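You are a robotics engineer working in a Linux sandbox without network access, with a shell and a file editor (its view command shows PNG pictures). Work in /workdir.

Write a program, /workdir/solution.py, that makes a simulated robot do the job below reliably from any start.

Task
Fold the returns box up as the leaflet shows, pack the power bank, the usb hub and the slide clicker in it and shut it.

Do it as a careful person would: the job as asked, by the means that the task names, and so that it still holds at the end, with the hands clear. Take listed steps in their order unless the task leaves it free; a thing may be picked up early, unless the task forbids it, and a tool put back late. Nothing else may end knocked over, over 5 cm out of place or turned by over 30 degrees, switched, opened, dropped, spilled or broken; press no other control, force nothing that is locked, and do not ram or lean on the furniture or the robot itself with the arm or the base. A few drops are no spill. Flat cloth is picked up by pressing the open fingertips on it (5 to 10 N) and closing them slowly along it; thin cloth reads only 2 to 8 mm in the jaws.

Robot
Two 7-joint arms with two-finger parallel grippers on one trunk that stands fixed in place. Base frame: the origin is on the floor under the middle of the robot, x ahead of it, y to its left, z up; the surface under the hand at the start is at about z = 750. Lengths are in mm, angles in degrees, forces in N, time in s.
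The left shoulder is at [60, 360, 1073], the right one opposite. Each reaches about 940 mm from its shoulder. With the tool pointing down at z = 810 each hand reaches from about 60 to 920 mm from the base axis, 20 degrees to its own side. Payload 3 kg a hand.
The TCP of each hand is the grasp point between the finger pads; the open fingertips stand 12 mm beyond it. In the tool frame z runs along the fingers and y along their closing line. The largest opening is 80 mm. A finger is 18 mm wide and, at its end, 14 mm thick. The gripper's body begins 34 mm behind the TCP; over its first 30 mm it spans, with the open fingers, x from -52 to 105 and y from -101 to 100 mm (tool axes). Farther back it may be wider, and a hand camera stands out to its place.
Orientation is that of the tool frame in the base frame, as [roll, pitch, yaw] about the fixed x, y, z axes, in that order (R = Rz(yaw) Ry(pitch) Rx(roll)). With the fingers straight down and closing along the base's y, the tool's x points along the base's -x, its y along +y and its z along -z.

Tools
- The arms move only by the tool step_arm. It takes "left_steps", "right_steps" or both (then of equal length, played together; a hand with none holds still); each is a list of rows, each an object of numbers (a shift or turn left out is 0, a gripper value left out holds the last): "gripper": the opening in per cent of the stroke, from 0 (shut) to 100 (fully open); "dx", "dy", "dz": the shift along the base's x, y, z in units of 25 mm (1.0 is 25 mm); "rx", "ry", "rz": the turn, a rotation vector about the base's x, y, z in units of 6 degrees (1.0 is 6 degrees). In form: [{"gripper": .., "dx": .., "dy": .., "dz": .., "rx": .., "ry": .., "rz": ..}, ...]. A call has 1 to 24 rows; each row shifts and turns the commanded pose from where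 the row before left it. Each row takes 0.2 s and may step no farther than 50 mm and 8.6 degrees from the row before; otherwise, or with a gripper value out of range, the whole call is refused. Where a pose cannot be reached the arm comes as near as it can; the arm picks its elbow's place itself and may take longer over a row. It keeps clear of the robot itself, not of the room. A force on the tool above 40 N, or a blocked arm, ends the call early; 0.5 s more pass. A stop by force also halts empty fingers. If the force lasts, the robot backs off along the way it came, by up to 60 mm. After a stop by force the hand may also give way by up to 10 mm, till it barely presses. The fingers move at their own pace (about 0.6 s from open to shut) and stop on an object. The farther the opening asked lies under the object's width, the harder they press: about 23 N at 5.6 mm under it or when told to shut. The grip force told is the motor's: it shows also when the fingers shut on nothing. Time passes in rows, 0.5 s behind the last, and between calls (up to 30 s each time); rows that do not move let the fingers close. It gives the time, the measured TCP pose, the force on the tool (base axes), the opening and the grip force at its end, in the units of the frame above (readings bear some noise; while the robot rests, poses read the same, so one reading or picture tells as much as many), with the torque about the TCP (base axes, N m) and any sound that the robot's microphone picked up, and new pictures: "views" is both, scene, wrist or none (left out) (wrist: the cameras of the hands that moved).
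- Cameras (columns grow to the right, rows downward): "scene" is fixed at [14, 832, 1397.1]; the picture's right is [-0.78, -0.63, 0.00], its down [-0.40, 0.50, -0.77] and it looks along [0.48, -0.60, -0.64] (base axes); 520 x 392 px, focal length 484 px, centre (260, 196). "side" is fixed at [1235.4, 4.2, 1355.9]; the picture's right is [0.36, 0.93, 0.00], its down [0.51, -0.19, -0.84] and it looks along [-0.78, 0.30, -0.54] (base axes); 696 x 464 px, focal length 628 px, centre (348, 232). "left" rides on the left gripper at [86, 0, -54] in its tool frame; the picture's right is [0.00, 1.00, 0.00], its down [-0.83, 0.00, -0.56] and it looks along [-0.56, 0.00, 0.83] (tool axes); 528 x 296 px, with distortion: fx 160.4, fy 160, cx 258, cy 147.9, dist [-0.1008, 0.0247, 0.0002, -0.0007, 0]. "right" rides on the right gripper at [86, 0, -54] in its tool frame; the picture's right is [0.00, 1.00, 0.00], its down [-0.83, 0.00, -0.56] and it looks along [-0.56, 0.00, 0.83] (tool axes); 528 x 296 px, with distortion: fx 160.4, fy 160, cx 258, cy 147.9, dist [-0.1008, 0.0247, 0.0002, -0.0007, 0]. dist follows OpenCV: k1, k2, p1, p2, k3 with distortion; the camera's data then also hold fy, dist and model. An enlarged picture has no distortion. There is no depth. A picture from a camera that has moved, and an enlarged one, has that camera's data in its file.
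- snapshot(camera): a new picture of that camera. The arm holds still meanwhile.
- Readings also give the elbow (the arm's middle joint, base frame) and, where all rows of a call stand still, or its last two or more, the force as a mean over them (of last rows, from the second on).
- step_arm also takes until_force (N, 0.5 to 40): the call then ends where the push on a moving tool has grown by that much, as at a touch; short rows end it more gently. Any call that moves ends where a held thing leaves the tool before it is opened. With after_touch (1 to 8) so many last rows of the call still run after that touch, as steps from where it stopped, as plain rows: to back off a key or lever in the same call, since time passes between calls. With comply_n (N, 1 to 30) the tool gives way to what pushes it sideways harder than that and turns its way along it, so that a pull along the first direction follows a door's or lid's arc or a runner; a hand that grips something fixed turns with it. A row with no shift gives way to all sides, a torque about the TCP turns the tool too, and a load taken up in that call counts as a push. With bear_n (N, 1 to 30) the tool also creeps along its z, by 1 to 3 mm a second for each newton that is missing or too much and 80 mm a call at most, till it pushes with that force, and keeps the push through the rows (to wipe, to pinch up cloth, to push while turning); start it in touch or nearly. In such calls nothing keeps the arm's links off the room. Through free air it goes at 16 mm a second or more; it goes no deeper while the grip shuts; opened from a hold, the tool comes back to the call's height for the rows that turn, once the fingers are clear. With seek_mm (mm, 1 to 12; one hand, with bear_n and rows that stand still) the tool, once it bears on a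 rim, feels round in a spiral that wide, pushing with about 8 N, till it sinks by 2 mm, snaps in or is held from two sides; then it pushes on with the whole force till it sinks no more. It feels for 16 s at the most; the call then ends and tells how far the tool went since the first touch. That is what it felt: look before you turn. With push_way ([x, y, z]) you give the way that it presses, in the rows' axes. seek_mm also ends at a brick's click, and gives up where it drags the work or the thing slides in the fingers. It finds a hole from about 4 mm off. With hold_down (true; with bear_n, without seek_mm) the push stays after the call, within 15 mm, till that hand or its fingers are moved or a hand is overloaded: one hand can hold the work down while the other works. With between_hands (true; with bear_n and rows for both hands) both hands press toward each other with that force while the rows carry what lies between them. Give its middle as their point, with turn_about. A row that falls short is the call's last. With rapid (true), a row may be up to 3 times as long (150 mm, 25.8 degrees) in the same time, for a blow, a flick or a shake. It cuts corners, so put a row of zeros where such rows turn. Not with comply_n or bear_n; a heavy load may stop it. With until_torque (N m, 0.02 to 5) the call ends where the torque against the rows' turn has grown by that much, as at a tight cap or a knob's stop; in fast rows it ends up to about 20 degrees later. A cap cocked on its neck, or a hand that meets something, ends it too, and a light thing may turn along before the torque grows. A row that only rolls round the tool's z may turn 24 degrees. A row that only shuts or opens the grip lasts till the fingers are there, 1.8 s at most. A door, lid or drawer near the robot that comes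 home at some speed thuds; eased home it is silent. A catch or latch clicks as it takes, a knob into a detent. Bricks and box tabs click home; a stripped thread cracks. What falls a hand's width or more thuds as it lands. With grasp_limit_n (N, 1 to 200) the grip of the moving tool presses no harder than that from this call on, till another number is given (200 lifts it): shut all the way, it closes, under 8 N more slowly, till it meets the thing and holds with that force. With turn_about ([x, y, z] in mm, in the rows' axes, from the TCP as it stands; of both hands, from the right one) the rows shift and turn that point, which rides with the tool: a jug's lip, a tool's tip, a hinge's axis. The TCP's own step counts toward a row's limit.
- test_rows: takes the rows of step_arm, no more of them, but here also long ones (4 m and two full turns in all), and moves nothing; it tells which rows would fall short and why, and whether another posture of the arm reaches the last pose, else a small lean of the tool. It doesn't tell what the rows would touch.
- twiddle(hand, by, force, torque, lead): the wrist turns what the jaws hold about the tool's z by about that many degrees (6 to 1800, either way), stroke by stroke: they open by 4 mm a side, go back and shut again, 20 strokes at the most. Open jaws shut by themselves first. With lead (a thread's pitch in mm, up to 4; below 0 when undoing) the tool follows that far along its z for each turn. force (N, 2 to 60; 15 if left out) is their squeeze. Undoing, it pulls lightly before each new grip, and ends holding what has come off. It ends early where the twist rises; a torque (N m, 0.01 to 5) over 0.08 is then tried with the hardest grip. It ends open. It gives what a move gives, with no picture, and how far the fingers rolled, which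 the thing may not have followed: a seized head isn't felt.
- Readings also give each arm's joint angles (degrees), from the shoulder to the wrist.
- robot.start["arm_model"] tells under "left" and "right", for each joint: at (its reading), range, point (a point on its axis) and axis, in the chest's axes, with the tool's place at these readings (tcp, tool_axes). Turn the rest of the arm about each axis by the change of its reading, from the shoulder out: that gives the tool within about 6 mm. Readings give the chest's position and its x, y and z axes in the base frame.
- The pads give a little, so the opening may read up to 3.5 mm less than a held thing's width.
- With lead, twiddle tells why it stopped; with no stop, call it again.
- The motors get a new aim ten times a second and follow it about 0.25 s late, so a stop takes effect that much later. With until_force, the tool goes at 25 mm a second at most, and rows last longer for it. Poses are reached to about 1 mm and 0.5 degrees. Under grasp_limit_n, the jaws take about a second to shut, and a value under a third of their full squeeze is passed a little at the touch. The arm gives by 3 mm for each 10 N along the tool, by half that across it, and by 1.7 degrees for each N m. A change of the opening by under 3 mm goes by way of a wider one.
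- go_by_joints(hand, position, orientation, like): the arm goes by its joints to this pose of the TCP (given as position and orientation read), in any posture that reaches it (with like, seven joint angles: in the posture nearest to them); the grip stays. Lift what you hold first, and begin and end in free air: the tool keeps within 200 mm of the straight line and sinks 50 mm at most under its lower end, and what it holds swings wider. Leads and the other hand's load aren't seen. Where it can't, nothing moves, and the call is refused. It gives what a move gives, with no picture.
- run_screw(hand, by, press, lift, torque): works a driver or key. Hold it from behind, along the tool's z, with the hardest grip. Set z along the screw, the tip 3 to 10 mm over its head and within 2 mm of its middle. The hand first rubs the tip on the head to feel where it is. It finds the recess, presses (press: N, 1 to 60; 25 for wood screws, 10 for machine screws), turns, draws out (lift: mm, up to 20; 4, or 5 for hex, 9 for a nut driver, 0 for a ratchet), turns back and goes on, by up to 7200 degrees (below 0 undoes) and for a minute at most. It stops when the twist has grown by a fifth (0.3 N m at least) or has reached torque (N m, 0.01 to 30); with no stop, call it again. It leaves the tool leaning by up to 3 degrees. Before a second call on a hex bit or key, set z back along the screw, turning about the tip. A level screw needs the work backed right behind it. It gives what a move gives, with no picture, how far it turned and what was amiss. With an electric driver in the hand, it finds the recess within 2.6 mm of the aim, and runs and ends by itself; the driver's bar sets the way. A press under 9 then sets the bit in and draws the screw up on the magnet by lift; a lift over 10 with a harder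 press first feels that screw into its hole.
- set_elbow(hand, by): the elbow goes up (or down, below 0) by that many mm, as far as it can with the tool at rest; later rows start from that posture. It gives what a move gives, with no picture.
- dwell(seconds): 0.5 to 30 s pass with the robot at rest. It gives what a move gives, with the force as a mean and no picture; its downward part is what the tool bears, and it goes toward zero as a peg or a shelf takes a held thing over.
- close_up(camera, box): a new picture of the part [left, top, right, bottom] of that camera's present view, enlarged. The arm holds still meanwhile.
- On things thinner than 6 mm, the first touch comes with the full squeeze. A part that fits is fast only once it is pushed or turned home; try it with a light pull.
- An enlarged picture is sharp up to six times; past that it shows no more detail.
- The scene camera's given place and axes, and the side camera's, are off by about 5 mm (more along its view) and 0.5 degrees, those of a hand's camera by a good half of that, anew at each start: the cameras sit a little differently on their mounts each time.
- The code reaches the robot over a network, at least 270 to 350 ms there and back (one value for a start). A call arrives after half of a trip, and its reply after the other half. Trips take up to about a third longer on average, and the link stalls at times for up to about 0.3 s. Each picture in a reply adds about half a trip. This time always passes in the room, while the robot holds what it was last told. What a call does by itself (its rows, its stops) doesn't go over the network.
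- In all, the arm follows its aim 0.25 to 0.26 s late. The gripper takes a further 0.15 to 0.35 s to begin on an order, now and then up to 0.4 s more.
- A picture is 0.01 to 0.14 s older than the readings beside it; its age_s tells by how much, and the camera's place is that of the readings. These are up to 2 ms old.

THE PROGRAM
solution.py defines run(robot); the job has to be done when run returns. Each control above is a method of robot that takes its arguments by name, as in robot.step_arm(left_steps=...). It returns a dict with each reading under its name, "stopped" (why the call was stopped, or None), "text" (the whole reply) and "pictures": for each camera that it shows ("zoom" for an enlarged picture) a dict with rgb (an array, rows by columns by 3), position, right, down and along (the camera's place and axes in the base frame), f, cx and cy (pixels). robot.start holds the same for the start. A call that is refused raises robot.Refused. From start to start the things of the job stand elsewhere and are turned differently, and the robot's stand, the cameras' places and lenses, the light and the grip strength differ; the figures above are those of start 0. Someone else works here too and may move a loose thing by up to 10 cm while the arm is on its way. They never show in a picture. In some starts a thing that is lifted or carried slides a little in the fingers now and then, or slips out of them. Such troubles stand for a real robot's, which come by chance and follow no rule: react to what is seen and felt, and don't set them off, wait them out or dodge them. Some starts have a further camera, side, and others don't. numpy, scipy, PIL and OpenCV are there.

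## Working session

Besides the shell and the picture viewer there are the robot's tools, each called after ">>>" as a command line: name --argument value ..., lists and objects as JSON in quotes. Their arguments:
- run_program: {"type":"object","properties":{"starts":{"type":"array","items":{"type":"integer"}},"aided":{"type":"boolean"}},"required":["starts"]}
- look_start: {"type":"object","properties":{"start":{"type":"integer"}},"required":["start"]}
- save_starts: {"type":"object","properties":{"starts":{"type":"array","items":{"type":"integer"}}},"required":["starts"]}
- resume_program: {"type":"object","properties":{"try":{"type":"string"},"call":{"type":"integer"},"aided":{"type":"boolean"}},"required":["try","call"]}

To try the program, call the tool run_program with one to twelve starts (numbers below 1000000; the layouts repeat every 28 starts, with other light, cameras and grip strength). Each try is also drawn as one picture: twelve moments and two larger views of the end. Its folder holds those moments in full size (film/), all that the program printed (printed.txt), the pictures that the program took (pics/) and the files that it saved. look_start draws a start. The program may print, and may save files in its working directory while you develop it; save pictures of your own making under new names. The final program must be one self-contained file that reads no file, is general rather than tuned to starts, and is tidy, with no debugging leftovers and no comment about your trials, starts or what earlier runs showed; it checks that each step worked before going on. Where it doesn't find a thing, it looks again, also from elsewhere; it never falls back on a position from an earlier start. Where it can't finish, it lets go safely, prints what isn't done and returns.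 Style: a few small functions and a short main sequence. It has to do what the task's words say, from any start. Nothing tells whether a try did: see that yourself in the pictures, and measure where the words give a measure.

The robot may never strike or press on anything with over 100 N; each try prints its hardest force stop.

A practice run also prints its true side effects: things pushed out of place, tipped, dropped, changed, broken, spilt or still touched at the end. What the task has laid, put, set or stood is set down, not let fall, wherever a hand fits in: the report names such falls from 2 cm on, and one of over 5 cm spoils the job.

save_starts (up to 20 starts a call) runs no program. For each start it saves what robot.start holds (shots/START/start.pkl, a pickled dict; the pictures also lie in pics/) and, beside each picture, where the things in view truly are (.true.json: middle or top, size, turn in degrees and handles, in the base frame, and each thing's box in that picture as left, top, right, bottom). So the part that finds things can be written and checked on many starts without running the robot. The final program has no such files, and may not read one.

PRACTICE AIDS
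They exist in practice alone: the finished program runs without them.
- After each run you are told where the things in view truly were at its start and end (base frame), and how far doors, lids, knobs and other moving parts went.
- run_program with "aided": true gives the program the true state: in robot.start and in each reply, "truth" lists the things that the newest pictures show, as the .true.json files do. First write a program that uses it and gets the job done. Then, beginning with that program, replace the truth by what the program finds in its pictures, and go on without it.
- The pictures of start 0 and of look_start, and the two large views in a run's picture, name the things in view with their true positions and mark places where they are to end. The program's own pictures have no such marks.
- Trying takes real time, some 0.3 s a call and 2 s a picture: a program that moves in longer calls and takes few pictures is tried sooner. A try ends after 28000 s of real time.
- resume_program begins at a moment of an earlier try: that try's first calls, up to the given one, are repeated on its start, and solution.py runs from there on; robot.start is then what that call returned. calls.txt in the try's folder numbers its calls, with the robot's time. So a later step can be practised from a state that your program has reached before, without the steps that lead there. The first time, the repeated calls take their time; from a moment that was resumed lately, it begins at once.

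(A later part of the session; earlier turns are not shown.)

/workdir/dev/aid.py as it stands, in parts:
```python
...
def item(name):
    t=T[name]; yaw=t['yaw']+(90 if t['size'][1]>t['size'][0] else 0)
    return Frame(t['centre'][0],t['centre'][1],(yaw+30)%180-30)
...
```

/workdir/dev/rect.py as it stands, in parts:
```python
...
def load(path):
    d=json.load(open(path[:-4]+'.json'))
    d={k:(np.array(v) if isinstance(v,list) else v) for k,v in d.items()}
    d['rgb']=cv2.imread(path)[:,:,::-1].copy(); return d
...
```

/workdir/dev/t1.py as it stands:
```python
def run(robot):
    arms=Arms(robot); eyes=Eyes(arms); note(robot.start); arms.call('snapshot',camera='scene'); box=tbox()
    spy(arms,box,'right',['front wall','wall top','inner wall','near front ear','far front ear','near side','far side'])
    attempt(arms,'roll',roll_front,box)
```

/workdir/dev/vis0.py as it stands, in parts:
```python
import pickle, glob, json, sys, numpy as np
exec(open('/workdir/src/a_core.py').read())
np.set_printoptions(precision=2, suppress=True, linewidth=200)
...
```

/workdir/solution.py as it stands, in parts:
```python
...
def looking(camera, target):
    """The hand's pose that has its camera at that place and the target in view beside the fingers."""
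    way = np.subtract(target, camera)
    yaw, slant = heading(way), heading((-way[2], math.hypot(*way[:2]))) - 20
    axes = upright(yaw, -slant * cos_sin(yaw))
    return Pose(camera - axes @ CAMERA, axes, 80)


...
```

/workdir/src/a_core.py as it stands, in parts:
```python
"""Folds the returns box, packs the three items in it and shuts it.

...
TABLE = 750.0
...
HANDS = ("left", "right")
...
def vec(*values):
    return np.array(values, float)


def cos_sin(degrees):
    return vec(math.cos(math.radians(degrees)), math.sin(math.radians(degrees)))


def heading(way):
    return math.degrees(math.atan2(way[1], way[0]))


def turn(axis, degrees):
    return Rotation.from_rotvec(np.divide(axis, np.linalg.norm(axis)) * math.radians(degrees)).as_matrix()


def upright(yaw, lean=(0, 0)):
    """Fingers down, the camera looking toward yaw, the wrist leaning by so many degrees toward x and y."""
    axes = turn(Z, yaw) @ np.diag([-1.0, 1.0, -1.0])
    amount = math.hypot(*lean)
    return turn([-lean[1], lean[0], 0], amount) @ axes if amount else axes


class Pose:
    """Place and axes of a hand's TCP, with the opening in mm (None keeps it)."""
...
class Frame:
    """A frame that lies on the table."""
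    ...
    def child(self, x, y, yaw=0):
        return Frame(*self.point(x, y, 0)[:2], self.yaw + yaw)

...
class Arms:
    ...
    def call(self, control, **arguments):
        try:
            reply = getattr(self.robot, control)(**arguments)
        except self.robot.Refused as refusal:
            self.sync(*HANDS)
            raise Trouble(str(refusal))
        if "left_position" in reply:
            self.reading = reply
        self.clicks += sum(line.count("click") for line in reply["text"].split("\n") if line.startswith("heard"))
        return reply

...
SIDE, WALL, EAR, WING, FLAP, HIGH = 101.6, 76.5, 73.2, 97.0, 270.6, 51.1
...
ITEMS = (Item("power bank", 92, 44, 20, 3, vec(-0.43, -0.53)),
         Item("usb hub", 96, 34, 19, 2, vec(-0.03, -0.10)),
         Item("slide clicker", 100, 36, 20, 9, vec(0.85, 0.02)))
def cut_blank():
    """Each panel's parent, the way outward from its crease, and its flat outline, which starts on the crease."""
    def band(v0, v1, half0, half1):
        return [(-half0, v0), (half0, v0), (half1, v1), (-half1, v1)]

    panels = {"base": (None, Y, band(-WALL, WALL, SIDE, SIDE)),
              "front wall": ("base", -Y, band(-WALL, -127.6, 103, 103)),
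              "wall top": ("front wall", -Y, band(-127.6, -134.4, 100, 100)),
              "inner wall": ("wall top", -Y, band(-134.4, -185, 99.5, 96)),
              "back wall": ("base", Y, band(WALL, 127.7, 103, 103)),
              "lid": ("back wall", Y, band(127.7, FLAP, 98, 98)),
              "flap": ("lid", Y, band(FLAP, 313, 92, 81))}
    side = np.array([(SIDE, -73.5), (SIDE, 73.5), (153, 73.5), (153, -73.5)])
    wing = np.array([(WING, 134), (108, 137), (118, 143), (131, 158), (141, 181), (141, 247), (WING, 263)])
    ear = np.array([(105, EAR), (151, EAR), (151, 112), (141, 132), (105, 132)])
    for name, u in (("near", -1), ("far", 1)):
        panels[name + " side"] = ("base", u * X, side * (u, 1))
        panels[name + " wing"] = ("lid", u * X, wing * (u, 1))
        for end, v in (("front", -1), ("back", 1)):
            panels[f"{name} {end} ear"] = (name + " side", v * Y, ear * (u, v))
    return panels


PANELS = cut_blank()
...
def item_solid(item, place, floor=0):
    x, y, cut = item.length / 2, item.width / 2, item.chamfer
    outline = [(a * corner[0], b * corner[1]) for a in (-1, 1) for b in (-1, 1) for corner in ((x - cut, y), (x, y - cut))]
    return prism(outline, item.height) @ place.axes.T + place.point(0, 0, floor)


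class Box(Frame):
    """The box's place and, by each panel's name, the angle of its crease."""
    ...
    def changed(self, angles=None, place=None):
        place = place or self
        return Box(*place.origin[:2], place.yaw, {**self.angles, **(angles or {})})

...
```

View /workdir/v/c.png

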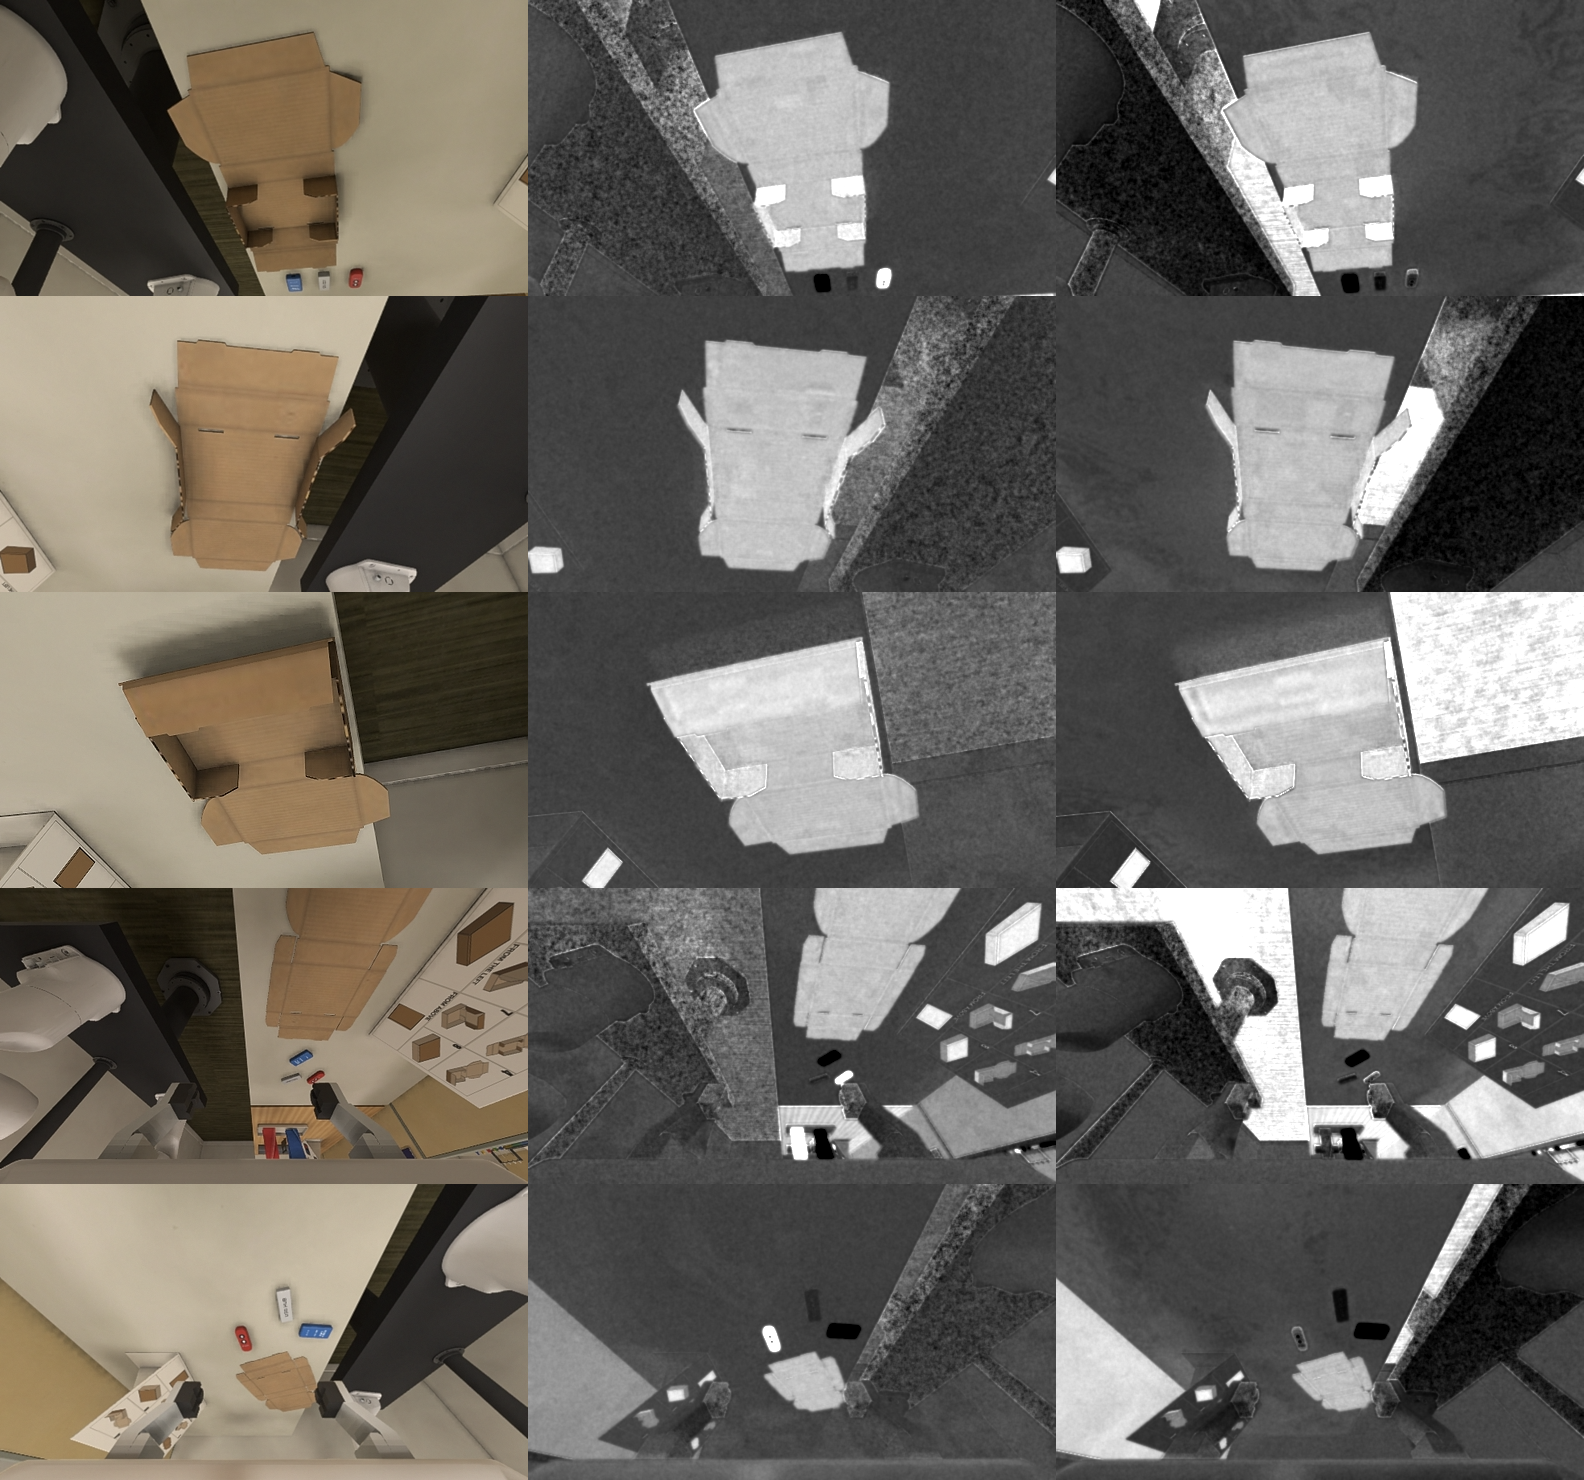

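```bash
cd /workdir; cat > src/b_vision.py <<'E'


# ---------------------------------------------------------------- seeing

CAMERA = vec(86, 0, -54)
CAMERA_AXES = np.array([[0, 1, 0], [-0.83, 0, -0.56], [-0.56, 0, 0.83]]).T
CELL = 4
GRID = np.stack([*np.meshgrid(np.arange(160, 1080, CELL), np.arange(-520, 760, CELL), indexing="ij"),
                 np.full((920 // CELL, 1280 // CELL), TABLE)], -1)


def looking(camera, target):
    """The hand's pose that has its camera at that place and the target in view beside the fingers."""
    way = np.subtract(target, camera)
    yaw, slant = heading(way), heading((-way[2], math.hypot(*way[:2]))) - 20
    axes = upright(yaw, -slant * cos_sin(yaw))
    return Pose(camera - axes @ CAMERA, axes, 80)


class Camera:
    """What is learnt of a hand's camera: the error of its mount, and the table's colour as it shows it."""

    def __init__(self):
        self.error, self.white = np.zeros(6), None


class View:
    """An undistorted picture from a hand's camera."""

    def __init__(self, camera, picture):
        self.camera, self.place = camera, vec(*picture["position"])
        self.axes = np.array([picture[name] for name in ("right", "down", "along")]).T
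        self.focal, self.centre = picture["f"], vec(picture["cx"], picture["cy"]) - 0.5
        self.rgb = cv2.GaussianBlur(picture["rgb"].astype(np.float32), (0, 0), 0.5) + 3
        down, right = (np.indices(self.rgb.shape[:2]) - self.centre[::-1, None, None]) / self.focal
        self.clear = ((down < 0.25) | (abs(right) < 0.32) & (down < 0.7)).astype(np.float32)
        if camera.white is None:
            colours = self.on_table(self.rgb)[(self.on_table(self.clear) > 0.9) & (abs(GRID[..., 0] - 620) < 140)]
            camera.white = np.median(colours[colours[:, 2] > np.percentile(colours[:, 2], 60)], 0)
        self.rgb *= camera.white[1] / camera.white

    def project(self, points):
        error = self.camera.error
        local = ((points - self.place) @ self.axes - error[:3]) @ Rotation.from_rotvec(error[3:], degrees=True).as_matrix()
        return self.focal * local[..., :2] / np.maximum(local[..., 2:], 5) + self.centre

    def on_table(self, image, height=0):
        """The image as seen from straight above, on the grid."""
        return cv2.remap(image, self.project(GRID + height * Z).astype(np.float32), None, cv2.INTER_LINEAR)

    def card(self):
        """How much each pixel looks like card, from 0 to 1."""
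        red, green = self.rgb[..., 0], self.rgb[..., 1]
        share = (red - green) / (0.125 * red + 2)
        return np.clip(np.minimum(1.1 * share - 0.1, 8 - 2.5 * share), 0, 1)

    def like(self, item):
        """How much each pixel has the item's colour, from 0 to 1."""
        tint = np.log(self.rgb[..., :2] / self.rgb[..., 1:]) / (item.tint @ item.tint)
        along, across = tint @ item.tint, abs(tint @ (item.tint[::-1] * (1, -1)))
        share = np.minimum(1.5 * along - 0.25, 4.5 - 1.5 * along) - np.maximum(0, 1.5 * across - 0.4 - along / 3)
        share = np.clip(share, 0, 1) * (self.rgb.max(-1) > 0.2 * self.camera.white[1])
        return cv2.GaussianBlur(share.astype(np.float32), (0, 0), 0.8)

    def outline(self, solids, fine):
        return shadow(np.split(self.project(np.vstack(solids)), np.cumsum([len(s) for s in solids[:-1]])), self.clear.shape, fine)


def shadow(shapes, size, fine=1):
    """How much of each pixel the shapes' hulls cover, drawn so many times finer."""
    canvas = np.zeros((size[0] * fine, size[1] * fine), np.uint8)
    for shape in shapes:
        corners = np.clip(((shape + 0.5) * fine - 0.5) * 16, -1e6, 1e6).round().astype(np.int32)
        cv2.fillConvexPoly(canvas, cv2.convexHull(corners), 255, shift=4)
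    return cv2.resize(canvas, size[::-1], interpolation=cv2.INTER_AREA).astype(np.float32) / 255


def search(views, masks, solids, yaws, height=0, where=True):
    """The place on the table where the masks look most like these solids from above, and how well."""
    weights = [view.on_table(view.clear, height) / np.sum((GRID - view.place) ** 2, -1) ** 2 for view in views]
    seen = sum(view.on_table(mask, height) * weight for view, mask, weight in zip(views, masks, weights))
    seen = (seen / (sum(weights) + 1e-20)).astype(np.float32)
    half = int(np.abs(np.vstack(solids)[:, :2]).max() * 1.2 / CELL) + 6
    best = (-1, None)
    for yaw in yaws:
        inside = shadow([(solid @ turn(Z, yaw).T)[:, 1::-1] / CELL + half for solid in solids], (2 * half + 1,) * 2, 2)
        ring = cv2.dilate(inside, np.ones((7, 7))) - inside
        score = cv2.filter2D(seen, -1, inside / inside.sum() - ring / ring.sum(), borderType=cv2.BORDER_CONSTANT) * where
        cell = np.unravel_index(score.argmax(), score.shape)
        if score[cell] > best[0]:
            best = (score[cell], Frame(*GRID[cell][:2], yaw))
    return best


class Fit:
    """Compares the masks with the outline of a model, whose solids depend on some values."""

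    def __init__(self, views, masks, model):
        self.views, self.masks, self.model = views, masks, model

    def misfit(self, values, scale):
        solids, parts = self.model(values), []
        for view, mask in zip(self.views, self.masks):
            part = (view.outline(solids, 3 if scale == 1 else 1) - mask) * view.clear
            part = cv2.resize(part, None, fx=1 / scale, fy=1 / scale, interpolation=cv2.INTER_AREA)
            parts.append(cv2.GaussianBlur(part, (0, 0), 1).ravel() * (0.4 * scale))
        return np.concatenate(parts)

    def cost(self, values):
        return np.sum(self.misfit(values, 2) ** 2)

    def refine(self, values, spreads, steps, scales):
        """Gauss-Newton from coarse to fine; each value is held near its start by its spread."""
        start, values, free = values, values.copy(), np.flatnonzero(spreads)
        weights = np.diag(1 / spreads[free] ** 2)
        for scale in scales:
            nudges = np.diag(steps * math.sqrt(scale))[free]
            slopes = np.array([(self.misfit(values + nudge, scale) - self.misfit(values - nudge, scale)) / (2 * nudge.sum())
                               for nudge in nudges])
            for _ in range(4):
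                pull = slopes @ self.misfit(values, scale) + weights @ (values - start)[free]
                values[free] -= np.linalg.solve(slopes @ slopes.T + weights, pull)
        return values

    def match(self, values):
        """From 0 to 1: how much more the masks are set just inside the outline than just outside it."""
        shares = np.zeros((2, 2))
        for view, mask in zip(self.views, self.masks):
            inside = view.outline(self.model(values), 1)
            rims = inside - cv2.erode(inside, np.ones((9, 9))), cv2.dilate(inside, np.ones((9, 9))) - inside
            shares += [((rim * view.clear * mask).sum(), (rim * view.clear).sum()) for rim in rims]
        within, without = shares[:, 0] / (shares[:, 1] + 50)
        return within - without


def fit_box(views, old, expected):
    """The box near the expected one that the views show, and how well; its creases may have stayed as they were."""
    def model(values):
        return Box(*values[:3], dict(zip(PANELS, values[3:])))

    def numbers(box):
        return np.r_[box.origin[:2], box.yaw, [box[name] for name in PANELS]]

    fit = Fit(views, [view.card() for view in views], lambda values: model(values).solids())
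    values, before = numbers(expected), numbers(old.changed(place=expected))
    moved = np.flatnonzero(values != before)
    steps, spreads = np.r_[0.7, 0.7, 0.25, np.full(len(PANELS), 1.5)], np.r_[60, 60, 20, np.zeros(len(PANELS))]
    change = before - values
    values = fit.refine(values, spreads, steps, (24, 16, 8, 4))
    values = min((values + share * change for share in np.arange(0, 1.1, 0.125)), key=fit.cost)
    for k in moved:
        tried = [(fit.cost(values + by * np.eye(len(values))[k]) + abs(by) / 3, by) for by in range(-90, 100, 10)]
        values[k] += min(tried)[1]
    spreads[4:] = 2
    spreads[moved] = 8
    values = fit.refine(values, spreads, steps, (4, 2, 1))
    return model(values), fit.match(values)


def fit_item(views, item, place, floor=0):
    fit = Fit(views, [view.like(item) for view in views], lambda values: [item_solid(item, Frame(*values), floor)])
    values = fit.refine(np.r_[place.origin[:2], place.yaw], vec(30, 30, 30), vec(0.5, 0.5, 1), (8, 4, 2, 1))
    return Frame(*values), fit.match(values)


def calibrate(views, box, cameras):
    """Finds the errors of the cameras' mounts from views of the flat blank."""
    def model(values):
        for camera, error in zip(cameras, values[3:].reshape(-1, 6)):
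            camera.error = error
        return Box(*values[:3]).solids()

    values = np.r_[box.origin[:2], box.yaw, np.zeros(6 * len(cameras))]
    spreads, steps = np.r_[20, 20, 10, [3, 3, 5, 0.5, 0.5, 0.5] * len(cameras)], np.r_[0.7, 0.7, 0.25, [0.7, 0.7, 1.5, 0.1, 0.1, 0.2] * len(cameras)]
    model(Fit(views, [view.card() for view in views], model).refine(values, spreads, steps, (6, 2, 1)))
E
cat > dev/vis2.py <<'E'
import pickle, sys, time
exec(open('/workdir/src/a_core.py').read()+open('/workdir/src/b_vision.py').read())
np.set_printoptions(precision=2, suppress=True, linewidth=200)
def tbox(T):
    b=T['returns box']; B=Box(*b['centre'][:2],b['yaw'],{k:T[k]['now'] for k in PANELS if k in T})
    ya=[((heading(T[k]['axis'])-b['yaw']+45)%90-45)+b['yaw'] for k in('lid','front wall','near side','far side') if k in T]
    # yaw from pivots
    loc={'near side':(-SIDE,0),'far side':(SIDE,0),'back wall':(0,WALL),'front wall':(0,-WALL)}
    if abs(B['back wall'])<3: loc.update({'lid':(0,127.7),'flap':(0,FLAP)})
    if abs(B['front wall'])<3: loc.update({'wall top':(0,-127.6),'inner wall':(0,-134.4)})
    a=np.array([complex(*v) for k,v in loc.items() if k in T]+[0]); p=np.array([complex(*T[k]['pivot'][:2]) for k in loc if k in T]+[complex(*b['centre'][:2])])
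    r=np.sum((p-p.mean())*np.conj(a-a.mean())); r/=abs(r); o=p.mean()-r*a.mean()
    if np.abs(o+r*a-p).max()>3: return B
    return B.changed(place=Frame(o.real,o.imag,np.degrees(np.angle(r))))
def titem(T,it):
    t=T[it.name]; yaw=t['yaw']+(90 if t['size'][1]>t['size'][0] else 0)
    return Frame(t['centre'][0],t['centre'][1],(yaw+30)%180-30)
def err(a,b): return np.r_[(a.origin-b.origin)[:2],(a.yaw-b.yaw+90)%180-90]
if __name__=='__main__':
  for r in sys.argv[1:]:
    L=pickle.load(open(f'/workdir/runs/{r}/log.pkl','rb')); cams={h:Camera() for h in HANDS}
    V=lambda e:[View(cams[h],p) for h,p in e['views']]
    e=L[0]; v=V(e); t0=time.time(); print([c.white for c in cams.values()])
    s,pl=search(v,[x.card() for x in v],Box(0,0,0).solids(),range(-180,180,8)); b,q=fit_box(v,Box(0,0,0),Box(0,0,0).changed(place=pl))
    print('blank',round(s,2),err(pl,tbox(e['T'])),err(b,tbox(e['T'])),round(q,2),round(time.time()-t0,1))
    for it in ITEMS:
        s,pl=search(v,[x.like(it) for x in v],[item_solid(it,Frame(0,0,0))],range(0,180,10),15); print(it.name,round(s,2),err(pl,titem(e['T'],it)))
    cal=[e for e in L if e['tag']=='above']+[e for e in L if e['tag']=='cal'][:1]; t0=time.time()
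    calibrate(sum(map(V,cal),[]),tbox(cal[0]['T']),list(cams.values())); print([c.error for c in cams.values()],round(time.time()-t0,1))
    old=None
    for e in L[1:]:
        T=e['T']; t0=time.time()
        if e['tag'].startswith('hover'):
            it=[i for i in ITEMS if i.name==e['tag'][6:]][0]; t=titem(T,it); f,q=fit_item(V(e),it,t.child(4,-5,6)); print(e['tag'],err(f,t),round(q,2)); continue
        t=tbox(T); old=old or t
        ex=t.changed({k:t[k]+7 for k in PANELS if abs(t[k]-old[k])>5},t.child(5,-4,2))
        ex=ex.changed({k:old[k] for k in PANELS if abs(t[k]-old[k])<=5})
        b,q=fit_box(V(e),old,ex); old=b
        print(e['tag'],err(b,t),round(q,2),{k:(round(b[k]),round(t[k])) for k in PANELS if abs(b[k]-t[k])>1.5},round(time.time()-t0,1))
E
python3 dev/vis2.py 055_start7 055_start9
```

```text
[array([163.76, 150.24, 130.87], dtype=float32), array([162.61, 154.63, 137.08], dtype=float32)]
blank 0.83 [-0.62 -1.05  0.36] [-0.15  0.48  0.41] 0.77 2.3
power bank 0.75 [ 0. -1.  3.]
usb hub 0.75 [ 1.  0. -3.]
slide clicker 0.7 [-2. -2. -1.]
[array([ 2.  ,  1.19, -3.89,  0.06, -0.06,  0.28]), array([ 0.13, -0.66, -2.75,  0.01,  0.1 ,  0.  ])] 2.0
hover usb hub [6.35 3.02 0.66] 0.17
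hover power bank [ 1.39  0.76 -0.36] 0.19
hover slide clicker [1.16 1.29 0.1 ] 0.22
parked [ 2.49  0.78 -0.16] 0.82 {} 1.1
slid [ 0.34  0.54 -0.67] 0.75 {} 1.1
slid [-0.13  0.49  0.04] 0.73 {'near front ear': (-2, 0), 'far wing': (-1, 0)} 0.8
above [ 0.43 -0.05 -0.11] 0.69 {'near side': (3, 0), 'near wing': (2, 0), 'far wing': (-1, 0)} 0.8
cal [-0.57  0.19 -0.33] 0.73 {'near side': (2, 0), 'far wing': (-2, 0)} 1.0
above [-0.39 -0.03 -0.21] 0.71 {'flap': (-2, 0), 'near side': (3, 0), 'near wing': (3, 0), 'near front ear': (2, 0), 'far wing': (-2, 0)} 1.1
cal [-0.65  0.13 -0.31] 0.73 {'near wing': (2, 0), 'far wing': (-2, 0)} 1.2
raise_far_panels [ 0.47 -0.01  0.24] 0.75 {'near front ear': (-2, 0), 'far wing': (14, 16)} 1.4
fold_near_side [ 0.68  0.65 -0.15] 0.75 {'near side': (87, 89), 'far side': (16, 18), 'far wing': (13, 16)} 1.4
fold_far_side [ 1.39 -0.16 -0.12] 0.75 {'near side': (87, 89), 'far side': (91, 89), 'far wing': (13, 16)} 1.2
fold_front_ears [ 0.95  0.07 -0.2 ] 0.77 {'front wall': (-1, 0), 'wall top': (2, 0), 'inner wall': (2, 0), 'near side': (87, 90), 'near front ear': (98, 90), 'far side': (91, 89), 'far wing': (13, 17), 'far front ear': (96, 89)} 1.1
fold_back_ears [ 1.55  0.5  -0.09] 0.77 {'front wall': (-2, 0), 'wall top': (2, 0), 'inner wall': (2, 0), 'near side': (87, 90), 'near front ear': (98, 90), 'near back ear': (97, 90), 'far side': (91, 90), 'far wing': (13, 17), 'far front ear': (96, 89), 'far back ear': (96, 90)} 1.1
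raise_front [ 1.74 -0.07 -0.03] 0.79 {'front wall': (33, 35), 'wall top': (3, 1), 'inner wall': (3, 1), 'near side': (87, 90), 'near front ear': (97, 90), 'near back ear': (97, 90), 'far side': (92, 90), 'far wing': (13, 17), 'far front ear': (96, 89), 'far back ear': (96, 90)} 1.2
roll_front [ 1.44 -0.2  -0.08] 0.8 {'wall top': (62, 54), 'inner wall': (58, 53), 'near side': (88, 90), 'near front ear': (96, 89), 'near back ear': (97, 90), 'far side': (92, 90), 'far wing': (13, 17), 'far front ear': (95, 88), 'far back ear': (95, 90)} 1.4
roll_front [2.03 0.11 0.1 ] 0.8 {'wall top': (62, 54), 'inner wall': (55, 52), 'near side': (88, 90), 'near front ear': (96, 90), 'near back ear': (97, 90), 'far side': (92, 90), 'far wing': (13, 17), 'far front ear': (95, 87), 'far back ear': (95, 90)} 1.4
[array([163.21, 152.12, 128.09], dtype=float32), array([190.21, 178.58, 156.19], dtype=float32)]
blank 0.78 [0.18 4.23 3.55] [-2.15  3.05  0.65] 0.74 1.7
power bank 0.73 [ 1.  5. -6.]
usb hub 0.82 [ 0.  3. -3.]
slide clicker 0.7 [ 0.  2. -2.]
[array([-0.62, -0.19, -5.36, -0.37,  0.24,  0.08]), array([ 0.61, -0.49, -4.72,  0.1 , -0.11, -0.04])] 2.2
hover power bank [1.64 1.29 0.12] 0.16
hover usb hub [-1.18  1.31  0.42] 0.2
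hover slide clicker [-1.17  1.6  -0.15] 0.25
parked [-1.06  2.26  0.33] 0.77 {} 1.0
slid [-1.25  2.76  0.58] 0.73 {} 0.9
slid [-1.45  1.8   0.29] 0.71 {'near side': (3, 0), 'near wing': (2, 0)} 0.9
above [-1.73  1.37  0.15] 0.72 {'front wall': (-2, 0), 'near side': (5, 0), 'near wing': (3, 0)} 0.9
cal [-1.71  1.88  0.06] 0.72 {'front wall': (-2, 0), 'inner wall': (2, 0), 'near side': (6, 0), 'near wing': (3, 0)} 1.0
above [-0.93  1.12  0.1 ] 0.72 {'front wall': (-2, 0), 'near side': (7, 0), 'near wing': (4, 0), 'far side': (-2, 0), 'far wing': (-2, 0)} 1.0
cal [-1.42  1.6   0.05] 0.72 {'front wall': (-2, 0), 'wall top': (1, 0), 'inner wall': (2, 0), 'near side': (6, 0), 'near wing': (4, 0), 'far wing': (-2, 0)} 1.0
raise_far_panels [-1.77  1.9   0.06] 0.72 {'front wall': (-2, 0), 'wall top': (2, 0), 'inner wall': (3, 0), 'near side': (7, 1), 'near wing': (4, 0), 'near front ear': (-2, 0), 'far side': (13, 17), 'far wing': (13, 16)} 1.1
fold_near_side [-1.35  2.01  0.07] 0.71 {'front wall': (-3, 0), 'wall top': (2, 0), 'inner wall': (3, 0), 'near side': (90, 92), 'near wing': (4, 0), 'near front ear': (-34, -32), 'far side': (13, 17), 'far wing': (13, 16)} 1.6
fold_far_side [-1.02  1.53  0.12] 0.72 {'front wall': (-3, 0), 'wall top': (2, 0), 'inner wall': (4, 0), 'near side': (90, 92), 'near wing': (4, 0), 'near front ear': (-34, -32), 'far wing': (14, 16)} 1.2
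fold_front_ears [-1.12  1.93  0.06] 0.73 {'front wall': (-4, 0), 'wall top': (3, 0), 'inner wall': (4, 0), 'flap': (2, 0), 'near wing': (4, 0), 'near front ear': (98, 90), 'far wing': (14, 16), 'far front ear': (97, 90)} 1.0
fold_back_ears [-1.05  2.22  0.08] 0.72 {'front wall': (-4, 0), 'wall top': (3, 0), 'inner wall': (5, 0), 'flap': (2, 0), 'near wing': (5, 0), 'near front ear': (98, 90), 'near back ear': (97, 89), 'far wing': (14, 16), 'far front ear': (97, 90), 'far back ear': (98, 91)} 1.3
raise_front [-0.79  1.84  0.13] 0.74 {'front wall': (32, 35), 'wall top': (4, 1), 'inner wall': (5, 1), 'flap': (2, 0), 'near wing': (5, 0), 'near front ear': (97, 90), 'near back ear': (97, 89), 'far front ear': (97, 90), 'far back ear': (97, 90)} 1.2
roll_front [-0.93  1.66  0.12] 0.75 {'front wall': (92, 90), 'wall top': (73, 76), 'inner wall': (97, 103), 'flap': (2, 0), 'near wing': (5, 0), 'near front ear': (97, 90), 'near back ear': (97, 89), 'far front ear': (97, 90), 'far back ear': (97, 90)} 1.3
seat_tabs [-0.57  1.83  0.11] 0.75 {'front wall': (91, 89), 'wall top': (91, 86), 'inner wall': (97, 93), 'flap': (2, 0), 'near wing': (5, 0), 'near front ear': (97, 90), 'near back ear': (97, 89), 'far front ear': (97, 90), 'far back ear': (97, 90)} 1.3
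fold_far_wing [-0.5   1.96  0.15] 0.75 {'wall top': (91, 86), 'inner wall': (97, 93), 'flap': (2, 0), 'near wing': (5, 0), 'near front ear': (97, 90), 'near back ear': (98, 89), 'far front ear': (97, 90), 'far back ear': (97, 90)} 1.1
fold_far_wing [-0.68  2.    0.19] 0.75 {'wall top': (91, 86), 'inner wall': (97, 93), 'flap': (2, 0), 'near wing': (5, 0), 'near front ear': (97, 90), 'near back ear': (99, 89), 'far front ear': (97, 90), 'far back ear': (97, 90)} 1.1
```

```bash
cd /workdir; cat > dev/vis3.py <<'E'
import sys; sys.path.insert(0,'/workdir/dev')
from vis2 import *
from PIL import Image
L=pickle.load(open(f'/workdir/runs/055_start9/log.pkl','rb')); cams={h:Camera() for h in HANDS}
V=lambda e:[View(cams[h],p) for h,p in e['views']]
V(L[0]); cal=[e for e in L if e['tag']=='above']+[e for e in L if e['tag']=='cal'][:1]
vs=sum(map(V,cal),[]); calibrate(vs,tbox(cal[0]['T']),list(cams.values()))
b,q=fit_box(vs,tbox(cal[0]['T']),tbox(cal[0]['T'])); b=Box(*b.origin[:2],b.yaw)
f=lambda a:np.dstack([np.clip(a,0,255)]*3).astype(np.uint8)
ims=[f(128+128*(v.card()-v.outline(b.solids(),3))) for v in vs]
for e in L[1:4]:
    it=[i for i in ITEMS if i.name==e['tag'][6:]][0]; v=V(e)[0]
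    o=v.outline([item_solid(it,titem(e['T'],it))],3)
    ims.append((np.dstack([v.like(it),o*.5,v.clear*.5])*255).astype(np.uint8))
Image.fromarray(np.vstack([np.hstack(ims[k:k+3]) for k in (0,3,6)])).save('/workdir/v/c.png')
E
python3 dev/vis3.py
```

```text
(no output)
```

View /workdir/v/c.png

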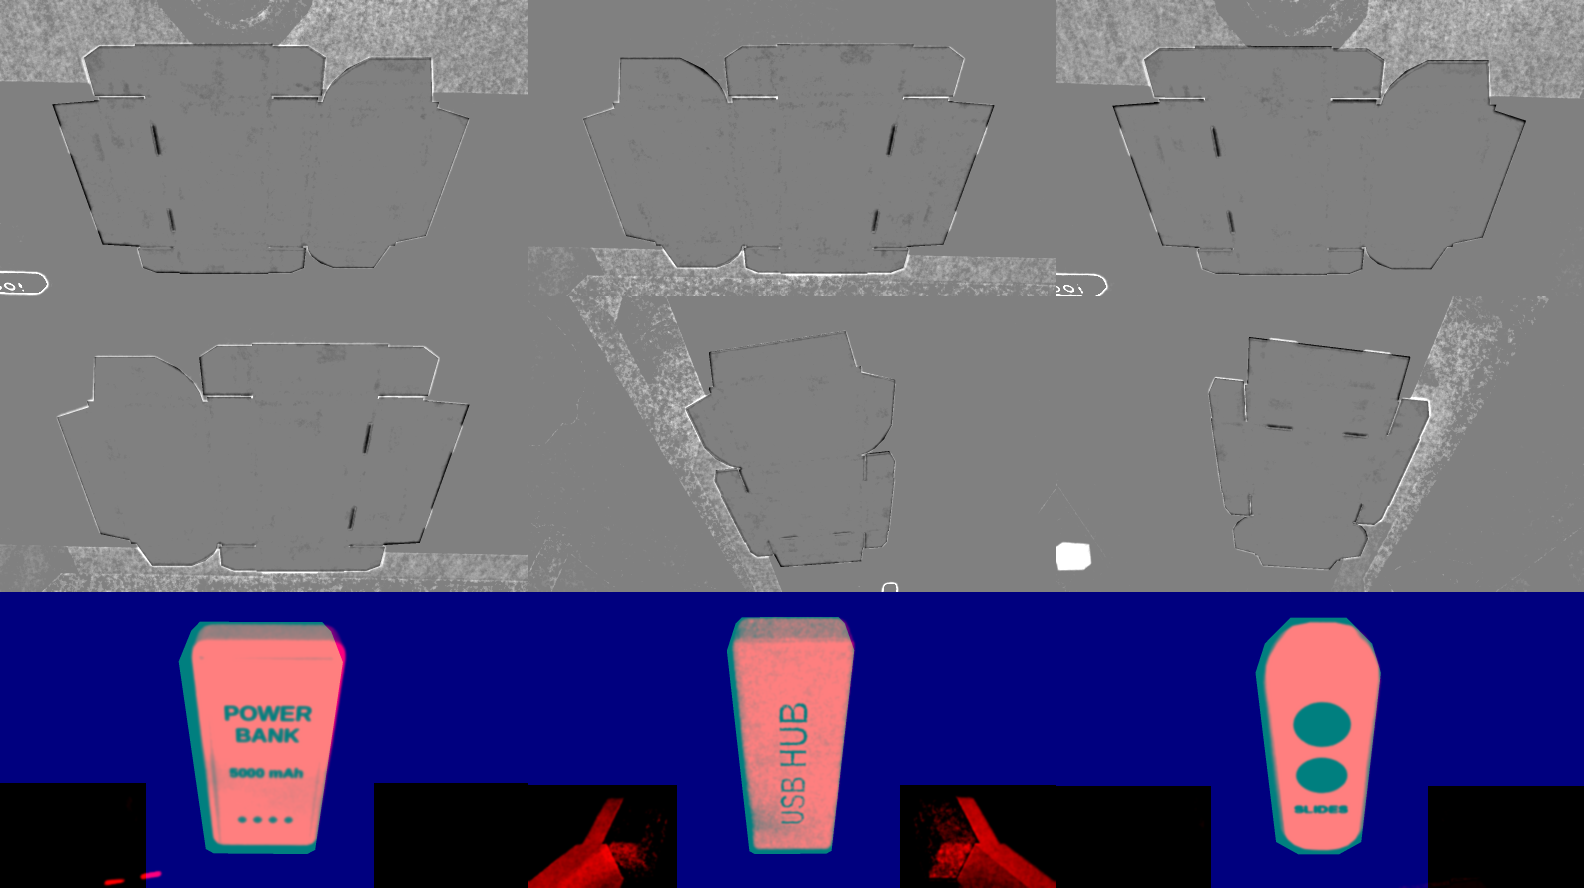

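```bash
cd /workdir; python3 - <<'E'
s=open('src/b_vision.py').read()
s=s.replace('''        self.rgb *= camera.white[1] / camera.white
''','''        self.rgb *= camera.white[1] / camera.white
        floor = (self.rgb[..., 1] < 0.4 * camera.white[1]) & (self.rgb[..., 0] < 1.12 * self.rgb[..., 1])
        floor = cv2.dilate(cv2.erode(cv2.medianBlur(floor.astype(np.uint8), 3), np.ones((3, 3))), np.ones((11, 11)))
        self.weight = self.clear * (1 - 0.75 * floor).astype(np.float32)
''').replace("- mask) * view.clear\n","- mask) * view.weight\n")
s=s.replace('''        share = (red - green) / (0.125 * red + 2)
        return np.clip(np.minimum(1.1 * share - 0.1, 8 - 2.5 * share), 0, 1)''','''        share = (red - green) / (0.125 * red + 2)
        olive = np.maximum(0, (green - blue) / (0.2 * green + 2) - 1.3 * share - 0.3)
        return np.clip(np.minimum(1.1 * share - 0.1 - olive, 8 - 2.5 * share), 0, 1)''').replace("red, green = self.rgb[..., 0], self.rgb[..., 1]","red, green, blue = cv2.split(self.rgb)")
open('src/b_vision.py','w').write(s)
E
cat > dev/vis4.py <<'E'
import sys; sys.path.insert(0,'/workdir/dev')
from vis2 import *
for r in sys.argv[1:]:
  L=pickle.load(open(f'/workdir/runs/{r}/log.pkl','rb')); cams={h:Camera() for h in HANDS}
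  V=lambda e:[View(cams[h],p) for h,p in e['views']]
  V(L[0]); cal=[e for e in L if e['tag'] in('above','cal')]; t=tbox(cal[0]['T']); t=Box(*t.origin[:2],t.yaw); print(r,t.origin,t.yaw)
  for h in HANDS:
    vs=[v for e in cal for v in V(e) if v.camera is cams[h]]
    for v in vs:
        def model(x): cams[h].error=x; return t.solids()
        x=Fit([v],[v.card()],model).refine(np.zeros(6),np.r_[30,30,30,5,5,5.],np.r_[.7,.7,1.5,.1,.1,.2],(6,2,1,1)); print(h,v.place.round(),x)
    def model(x): cams[h].error=x[3:]; return Box(*x[:3]).solids()
    x=Fit(vs,[v.card() for v in vs],model).refine(np.r_[t.origin[:2],t.yaw,np.zeros(6)],np.r_[20,20,10,3,3,5,.5,.5,.5],np.r_[.7,.7,.25,.7,.7,1.5,.1,.1,.2],(6,2,1,1)); print(h,'joint',x[:3]-np.r_[t.origin[:2],t.yaw],x[3:])
E
python3 dev/vis4.py 055_start7 055_start9
```

```text
055_start7 [572.27  63.41 750.  ] -0.6418639540481034
left [ 453.  124. 1121.] [ 2.48 -0.78 -6.06 -0.14 -0.1   0.06]
left [ 694.  119. 1120.] [ 1.95 -1.   -5.67 -0.44 -0.01  0.25]
left [ 440.  519. 1170.] [ 1.06  4.   -6.37  0.21 -0.03 -0.03]
left [ 441.  519. 1170.] [-0.69 -0.94 -5.41 -0.21  0.15  0.26]
left joint [1.15 0.36 0.07] [ 1.99  0.52 -5.49 -0.07 -0.    0.09]
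right [ 440. -343. 1169.] [ 2.17  0.05 -5.33  0.07  0.07 -0.3 ]
right [ 454.  121. 1118.] [-2.79 -2.67 -4.1  -0.3   0.45 -0.19]
right [ 692.  118. 1119.] [-1.92 -2.86 -4.19 -0.36  0.4  -0.05]
right [ 438. -342. 1169.] [-0.04 -1.49 -4.55 -0.04  0.24 -0.29]
right joint [ 0.02  0.44 -0.17] [-0.59 -0.74 -3.59 -0.01  0.19 -0.  ]
055_start9 [385.22  25.08 750.  ] 1.2668784060053784
left [ 259.   85. 1123.] [ 2.4  -2.   -6.39 -0.87 -0.32 -0.05]
left [ 499.   92. 1123.] [ 1.29 -4.2  -7.29 -0.77  0.18  0.21]
left [ 434.  526. 1171.] [ 2.38  1.39 -6.3  -0.42  0.1   0.02]
left [ 435.  523. 1173.] [-1.1   2.81 -6.6  -0.26  0.32  0.34]
left joint [-1.6   1.73 -0.01] [ 1.14 -0.62 -6.45 -0.48  0.01  0.08]
right [ 440. -340. 1169.] [ 0.65  2.74 -8.12  0.45 -0.15 -0.1 ]
right [ 264.   83. 1118.] [-0.16 -3.37 -6.83 -0.48 -0.21  0.02]
right [ 503.   90. 1119.] [-1.07 -3.44 -6.4  -0.27  0.22  0.22]
right [ 438. -339. 1169.] [ 0.67  2.13 -7.97  0.39 -0.14 -0.09]
right joint [-0.93  1.77 -0.06] [ 0.17  0.23 -5.71  0.13 -0.09  0.1 ]
```

```bash
cd /workdir; cat > dev/vis5.py <<'E'
import sys; sys.path.insert(0,'/workdir/dev')
from vis2 import *
from PIL import Image
from scipy.ndimage import map_coordinates, gaussian_filter1d as gf
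for r in sys.argv[1:]:
  L=pickle.load(open(f'/workdir/runs/{r}/log.pkl','rb')); cams={h:Camera() for h in HANDS}
  V=lambda e:[View(cams[h],p) for h,p in e['views']]
  V(L[0]); cal=[e for e in L if e['tag'] in('above',)]; t=tbox(cal[0]['T'])
  for v in sum(map(V,cal),[]):
    def prof(img,a,b,span,axis):
        s=np.arange(a,b,.1); q=np.linspace(*span,30); S,Q=np.meshgrid(s,q,indexing='ij')
        P=np.stack([S,Q,S*0+3] if axis==0 else [Q,S,S*0+3],-1)@t.axes.T+t.origin; px=v.project(P)
        return s,map_coordinates(img,[px[...,1],px[...,0]],order=1).mean(1)
    def crease(c,span,axis):
        s,p=prof(v.rgb[...,0],c-12,c+12,span,axis); p=gf(p,15)-gf(p,60,mode='nearest'); return s[40+p[40:-40].argmin()]
    def edge(c,span,axis):
        s,p=prof(v.card(),c-8,c+8,span,axis); return c+np.sign(c)*(p.mean()*16-8)
    print('u creases',np.array([crease(c,(-60,60),0) for c in(-101.6,101.6)]),'v',np.array([crease(c,(-25,25),1) for c in(-76.5,76.5,127.7,270.6)]),
      'side',np.array([edge(c,(-60,60),0) for c in(-153,153)]),'wing',np.array([edge(c,(195,240),0) for c in(-141,141)]),'ends',np.array([edge(c,(-25,25),1) for c in(-184,313)]))
E
python3 dev/vis5.py 055_start7 055_start9
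```

```text
u creases [-98.  102.1] v [-77.7  73.5 124.7 265.2] side [-149.72  152.61] wing [-138.4   139.81] ends [-182.59  308.26]
u creases [-98.4 101.4] v [-73.   78.  129.3 269.6] side [-153.35  152.05] wing [-140.77  139.06] ends [-177.9   312.42]
u creases [-99.1 102.2] v [-76.9  75.3 126.8 267.8] side [-150.69  153.18] wing [-137.42  141.69] ends [-182.96  311.  ]
u creases [-101.2   99.5] v [-75.2  76.3 127.9 269.4] side [-154.23  150.52] wing [-142.8   139.12] ends [-180.52  312.76]
u creases [-102.5   96.5] v [-75.3  75.6 126.5 267. ] side [-153.4   146.71] wing [-141.3   134.76] ends [-179.57  309.95]
u creases [-99.8  99.7] v [-72.3  78.8 130.  270.3] side [-154.95  150.39] wing [-140.82  138.04] ends [-177.02  313.33]
u creases [-98.5 101.7] v [-74.1  77.2 128.5 269.1] side [-149.82  152.17] wing [-138.56  139.85] ends [-178.95  312.1 ]
u creases [-103.2   97.5] v [-74.9  76.5 128.  269.1] side [-158.42  148.34] wing [-145.04  135.99] ends [-179.73  312.26]
```

```bash
cd /workdir; cat > dev/vis4.py <<'E'
import sys; sys.path.insert(0,'/workdir/dev')
from vis2 import *
for r in sys.argv[1:]:
  L=pickle.load(open(f'/workdir/runs/{r}/log.pkl','rb')); cams={h:Camera() for h in HANDS}
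  V=lambda e:[View(cams[h],p) for h,p in e['views']]
  V(L[0]); cal=[e for e in L if e['tag'] in('above','cal')]; t=tbox(cal[0]['T']); t=Box(*t.origin[:2],t.yaw); print(r,t.origin,t.yaw)
  for h in HANDS:
    vs=[v for e in cal for v in V(e) if v.camera is cams[h]]; f0=[v.focal for v in vs]
    def model(x):
        cams[h].error=x[3:9]
        for v,f in zip(vs,f0): v.focal=f*(1+x[9]/100)
        return Box(*x[:3]).solids()
    F=Fit(vs,[v.card() for v in vs],model)
    for sp in (0,3):
        x=F.refine(np.r_[t.origin[:2],t.yaw,np.zeros(7)],np.r_[20,20,10,5,5,10,.5,.5,.5,sp],np.r_[.7,.7,.25,.7,.7,1.5,.1,.1,.2,.2],(6,2,1,1)); print(h,'joint',x[:3]-np.r_[t.origin[:2],t.yaw],x[3:],F.cost(x))
E
python3 dev/vis4.py 055_start7 055_start9; for s in 0 7 9; do python3 -c "
import json;d=json.load(open('shots/$s/pics/000_right.json'));print(d)"; done; cat runs/055_start7/pics/$(ls runs/055_start7/pics | grep json | grep -v true | head -8 | tail -1)
```

```text
055_start7 [572.27  63.41 750.  ] -0.6418639540481034
left joint [1.16 0.34 0.06] [ 1.85  0.27 -5.53 -0.1   0.01  0.11  0.  ] 767.1995
left joint [1.15 0.43 0.1 ] [ 1.48  0.26 -3.82 -0.1   0.05  0.1  -0.49] 766.1673
right joint [ 0.13  0.54 -0.04] [-0.69 -0.79 -3.62 -0.02  0.24 -0.14  0.  ] 238.4449
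right joint [0.13 0.46 0.06] [-1.14 -0.49 -2.09  0.01  0.32 -0.21 -0.45] 234.7276
055_start9 [385.22  25.08 750.  ] 1.2668784060053784
left joint [-1.77  1.71 -0.11] [ 2.   -0.7  -6.53 -0.49 -0.1   0.14  0.  ] 92.29702
left joint [-1.94  1.9  -0.18] [ 1.85 -0.85 -2.79 -0.5  -0.12  0.22 -1.04] 85.989845
right joint [-0.93  1.74 -0.08] [ 0.53  0.18 -5.76  0.13 -0.13  0.1   0.  ] 341.02844
right joint [-0.97  1.65 -0.08] [ 0.2  -0.07 -3.72  0.11 -0.1   0.12 -0.59] 339.659
{'position': [598.8, -15.4, 1042.9], 'right': [0.0002, 1.0, -0.0004], 'down': [0.8266, 0.0, 0.5628], 'along': [0.5628, -0.0004, -0.8266], 'f': 160.4, 'cx': 258.0, 'cy': 147.9, 'fy': 160.0, 'dist': [-0.1008, 0.0247, 0.0002, -0.0007, 0], 'model': 'radial', 'age_s': 0.028}
{'position': [330.5, -582.0, 1059.1], 'right': [0.0002, 1.0, 0.0009], 'down': [0.826, -0.0006, 0.5636], 'along': [0.5636, 0.0006, -0.826], 'f': 160.4, 'cx': 258.0, 'cy': 147.9, 'fy': 160.0, 'dist': [-0.1008, 0.0247, 0.0002, -0.0007, 0], 'model': 'radial', 'age_s': 0.026}
{'position': [442.7, -211.5, 1101.5], 'right': [-0.0005, 1.0, 0.0014], 'down': [0.8278, -0.0003, 0.5611], 'along': [0.5611, 0.0015, -0.8278], 'f': 160.4, 'cx': 258.0, 'cy': 147.9, 'fy': 160.0, 'dist': [-0.1008, 0.0247, 0.0002, -0.0007, 0], 'model': 'radial', 'age_s': 0.02}
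{"position": [611.3, -155.9, 849.4], "right": [-0.5449, 0.8386, 0.0014], "down": [0.6921, 0.4487, 0.5654], "along": [0.4734, 0.309, -0.8248], "f": 349.2, "cx": 262.6, "cy": 106.1, "age_s": 0.018}
```

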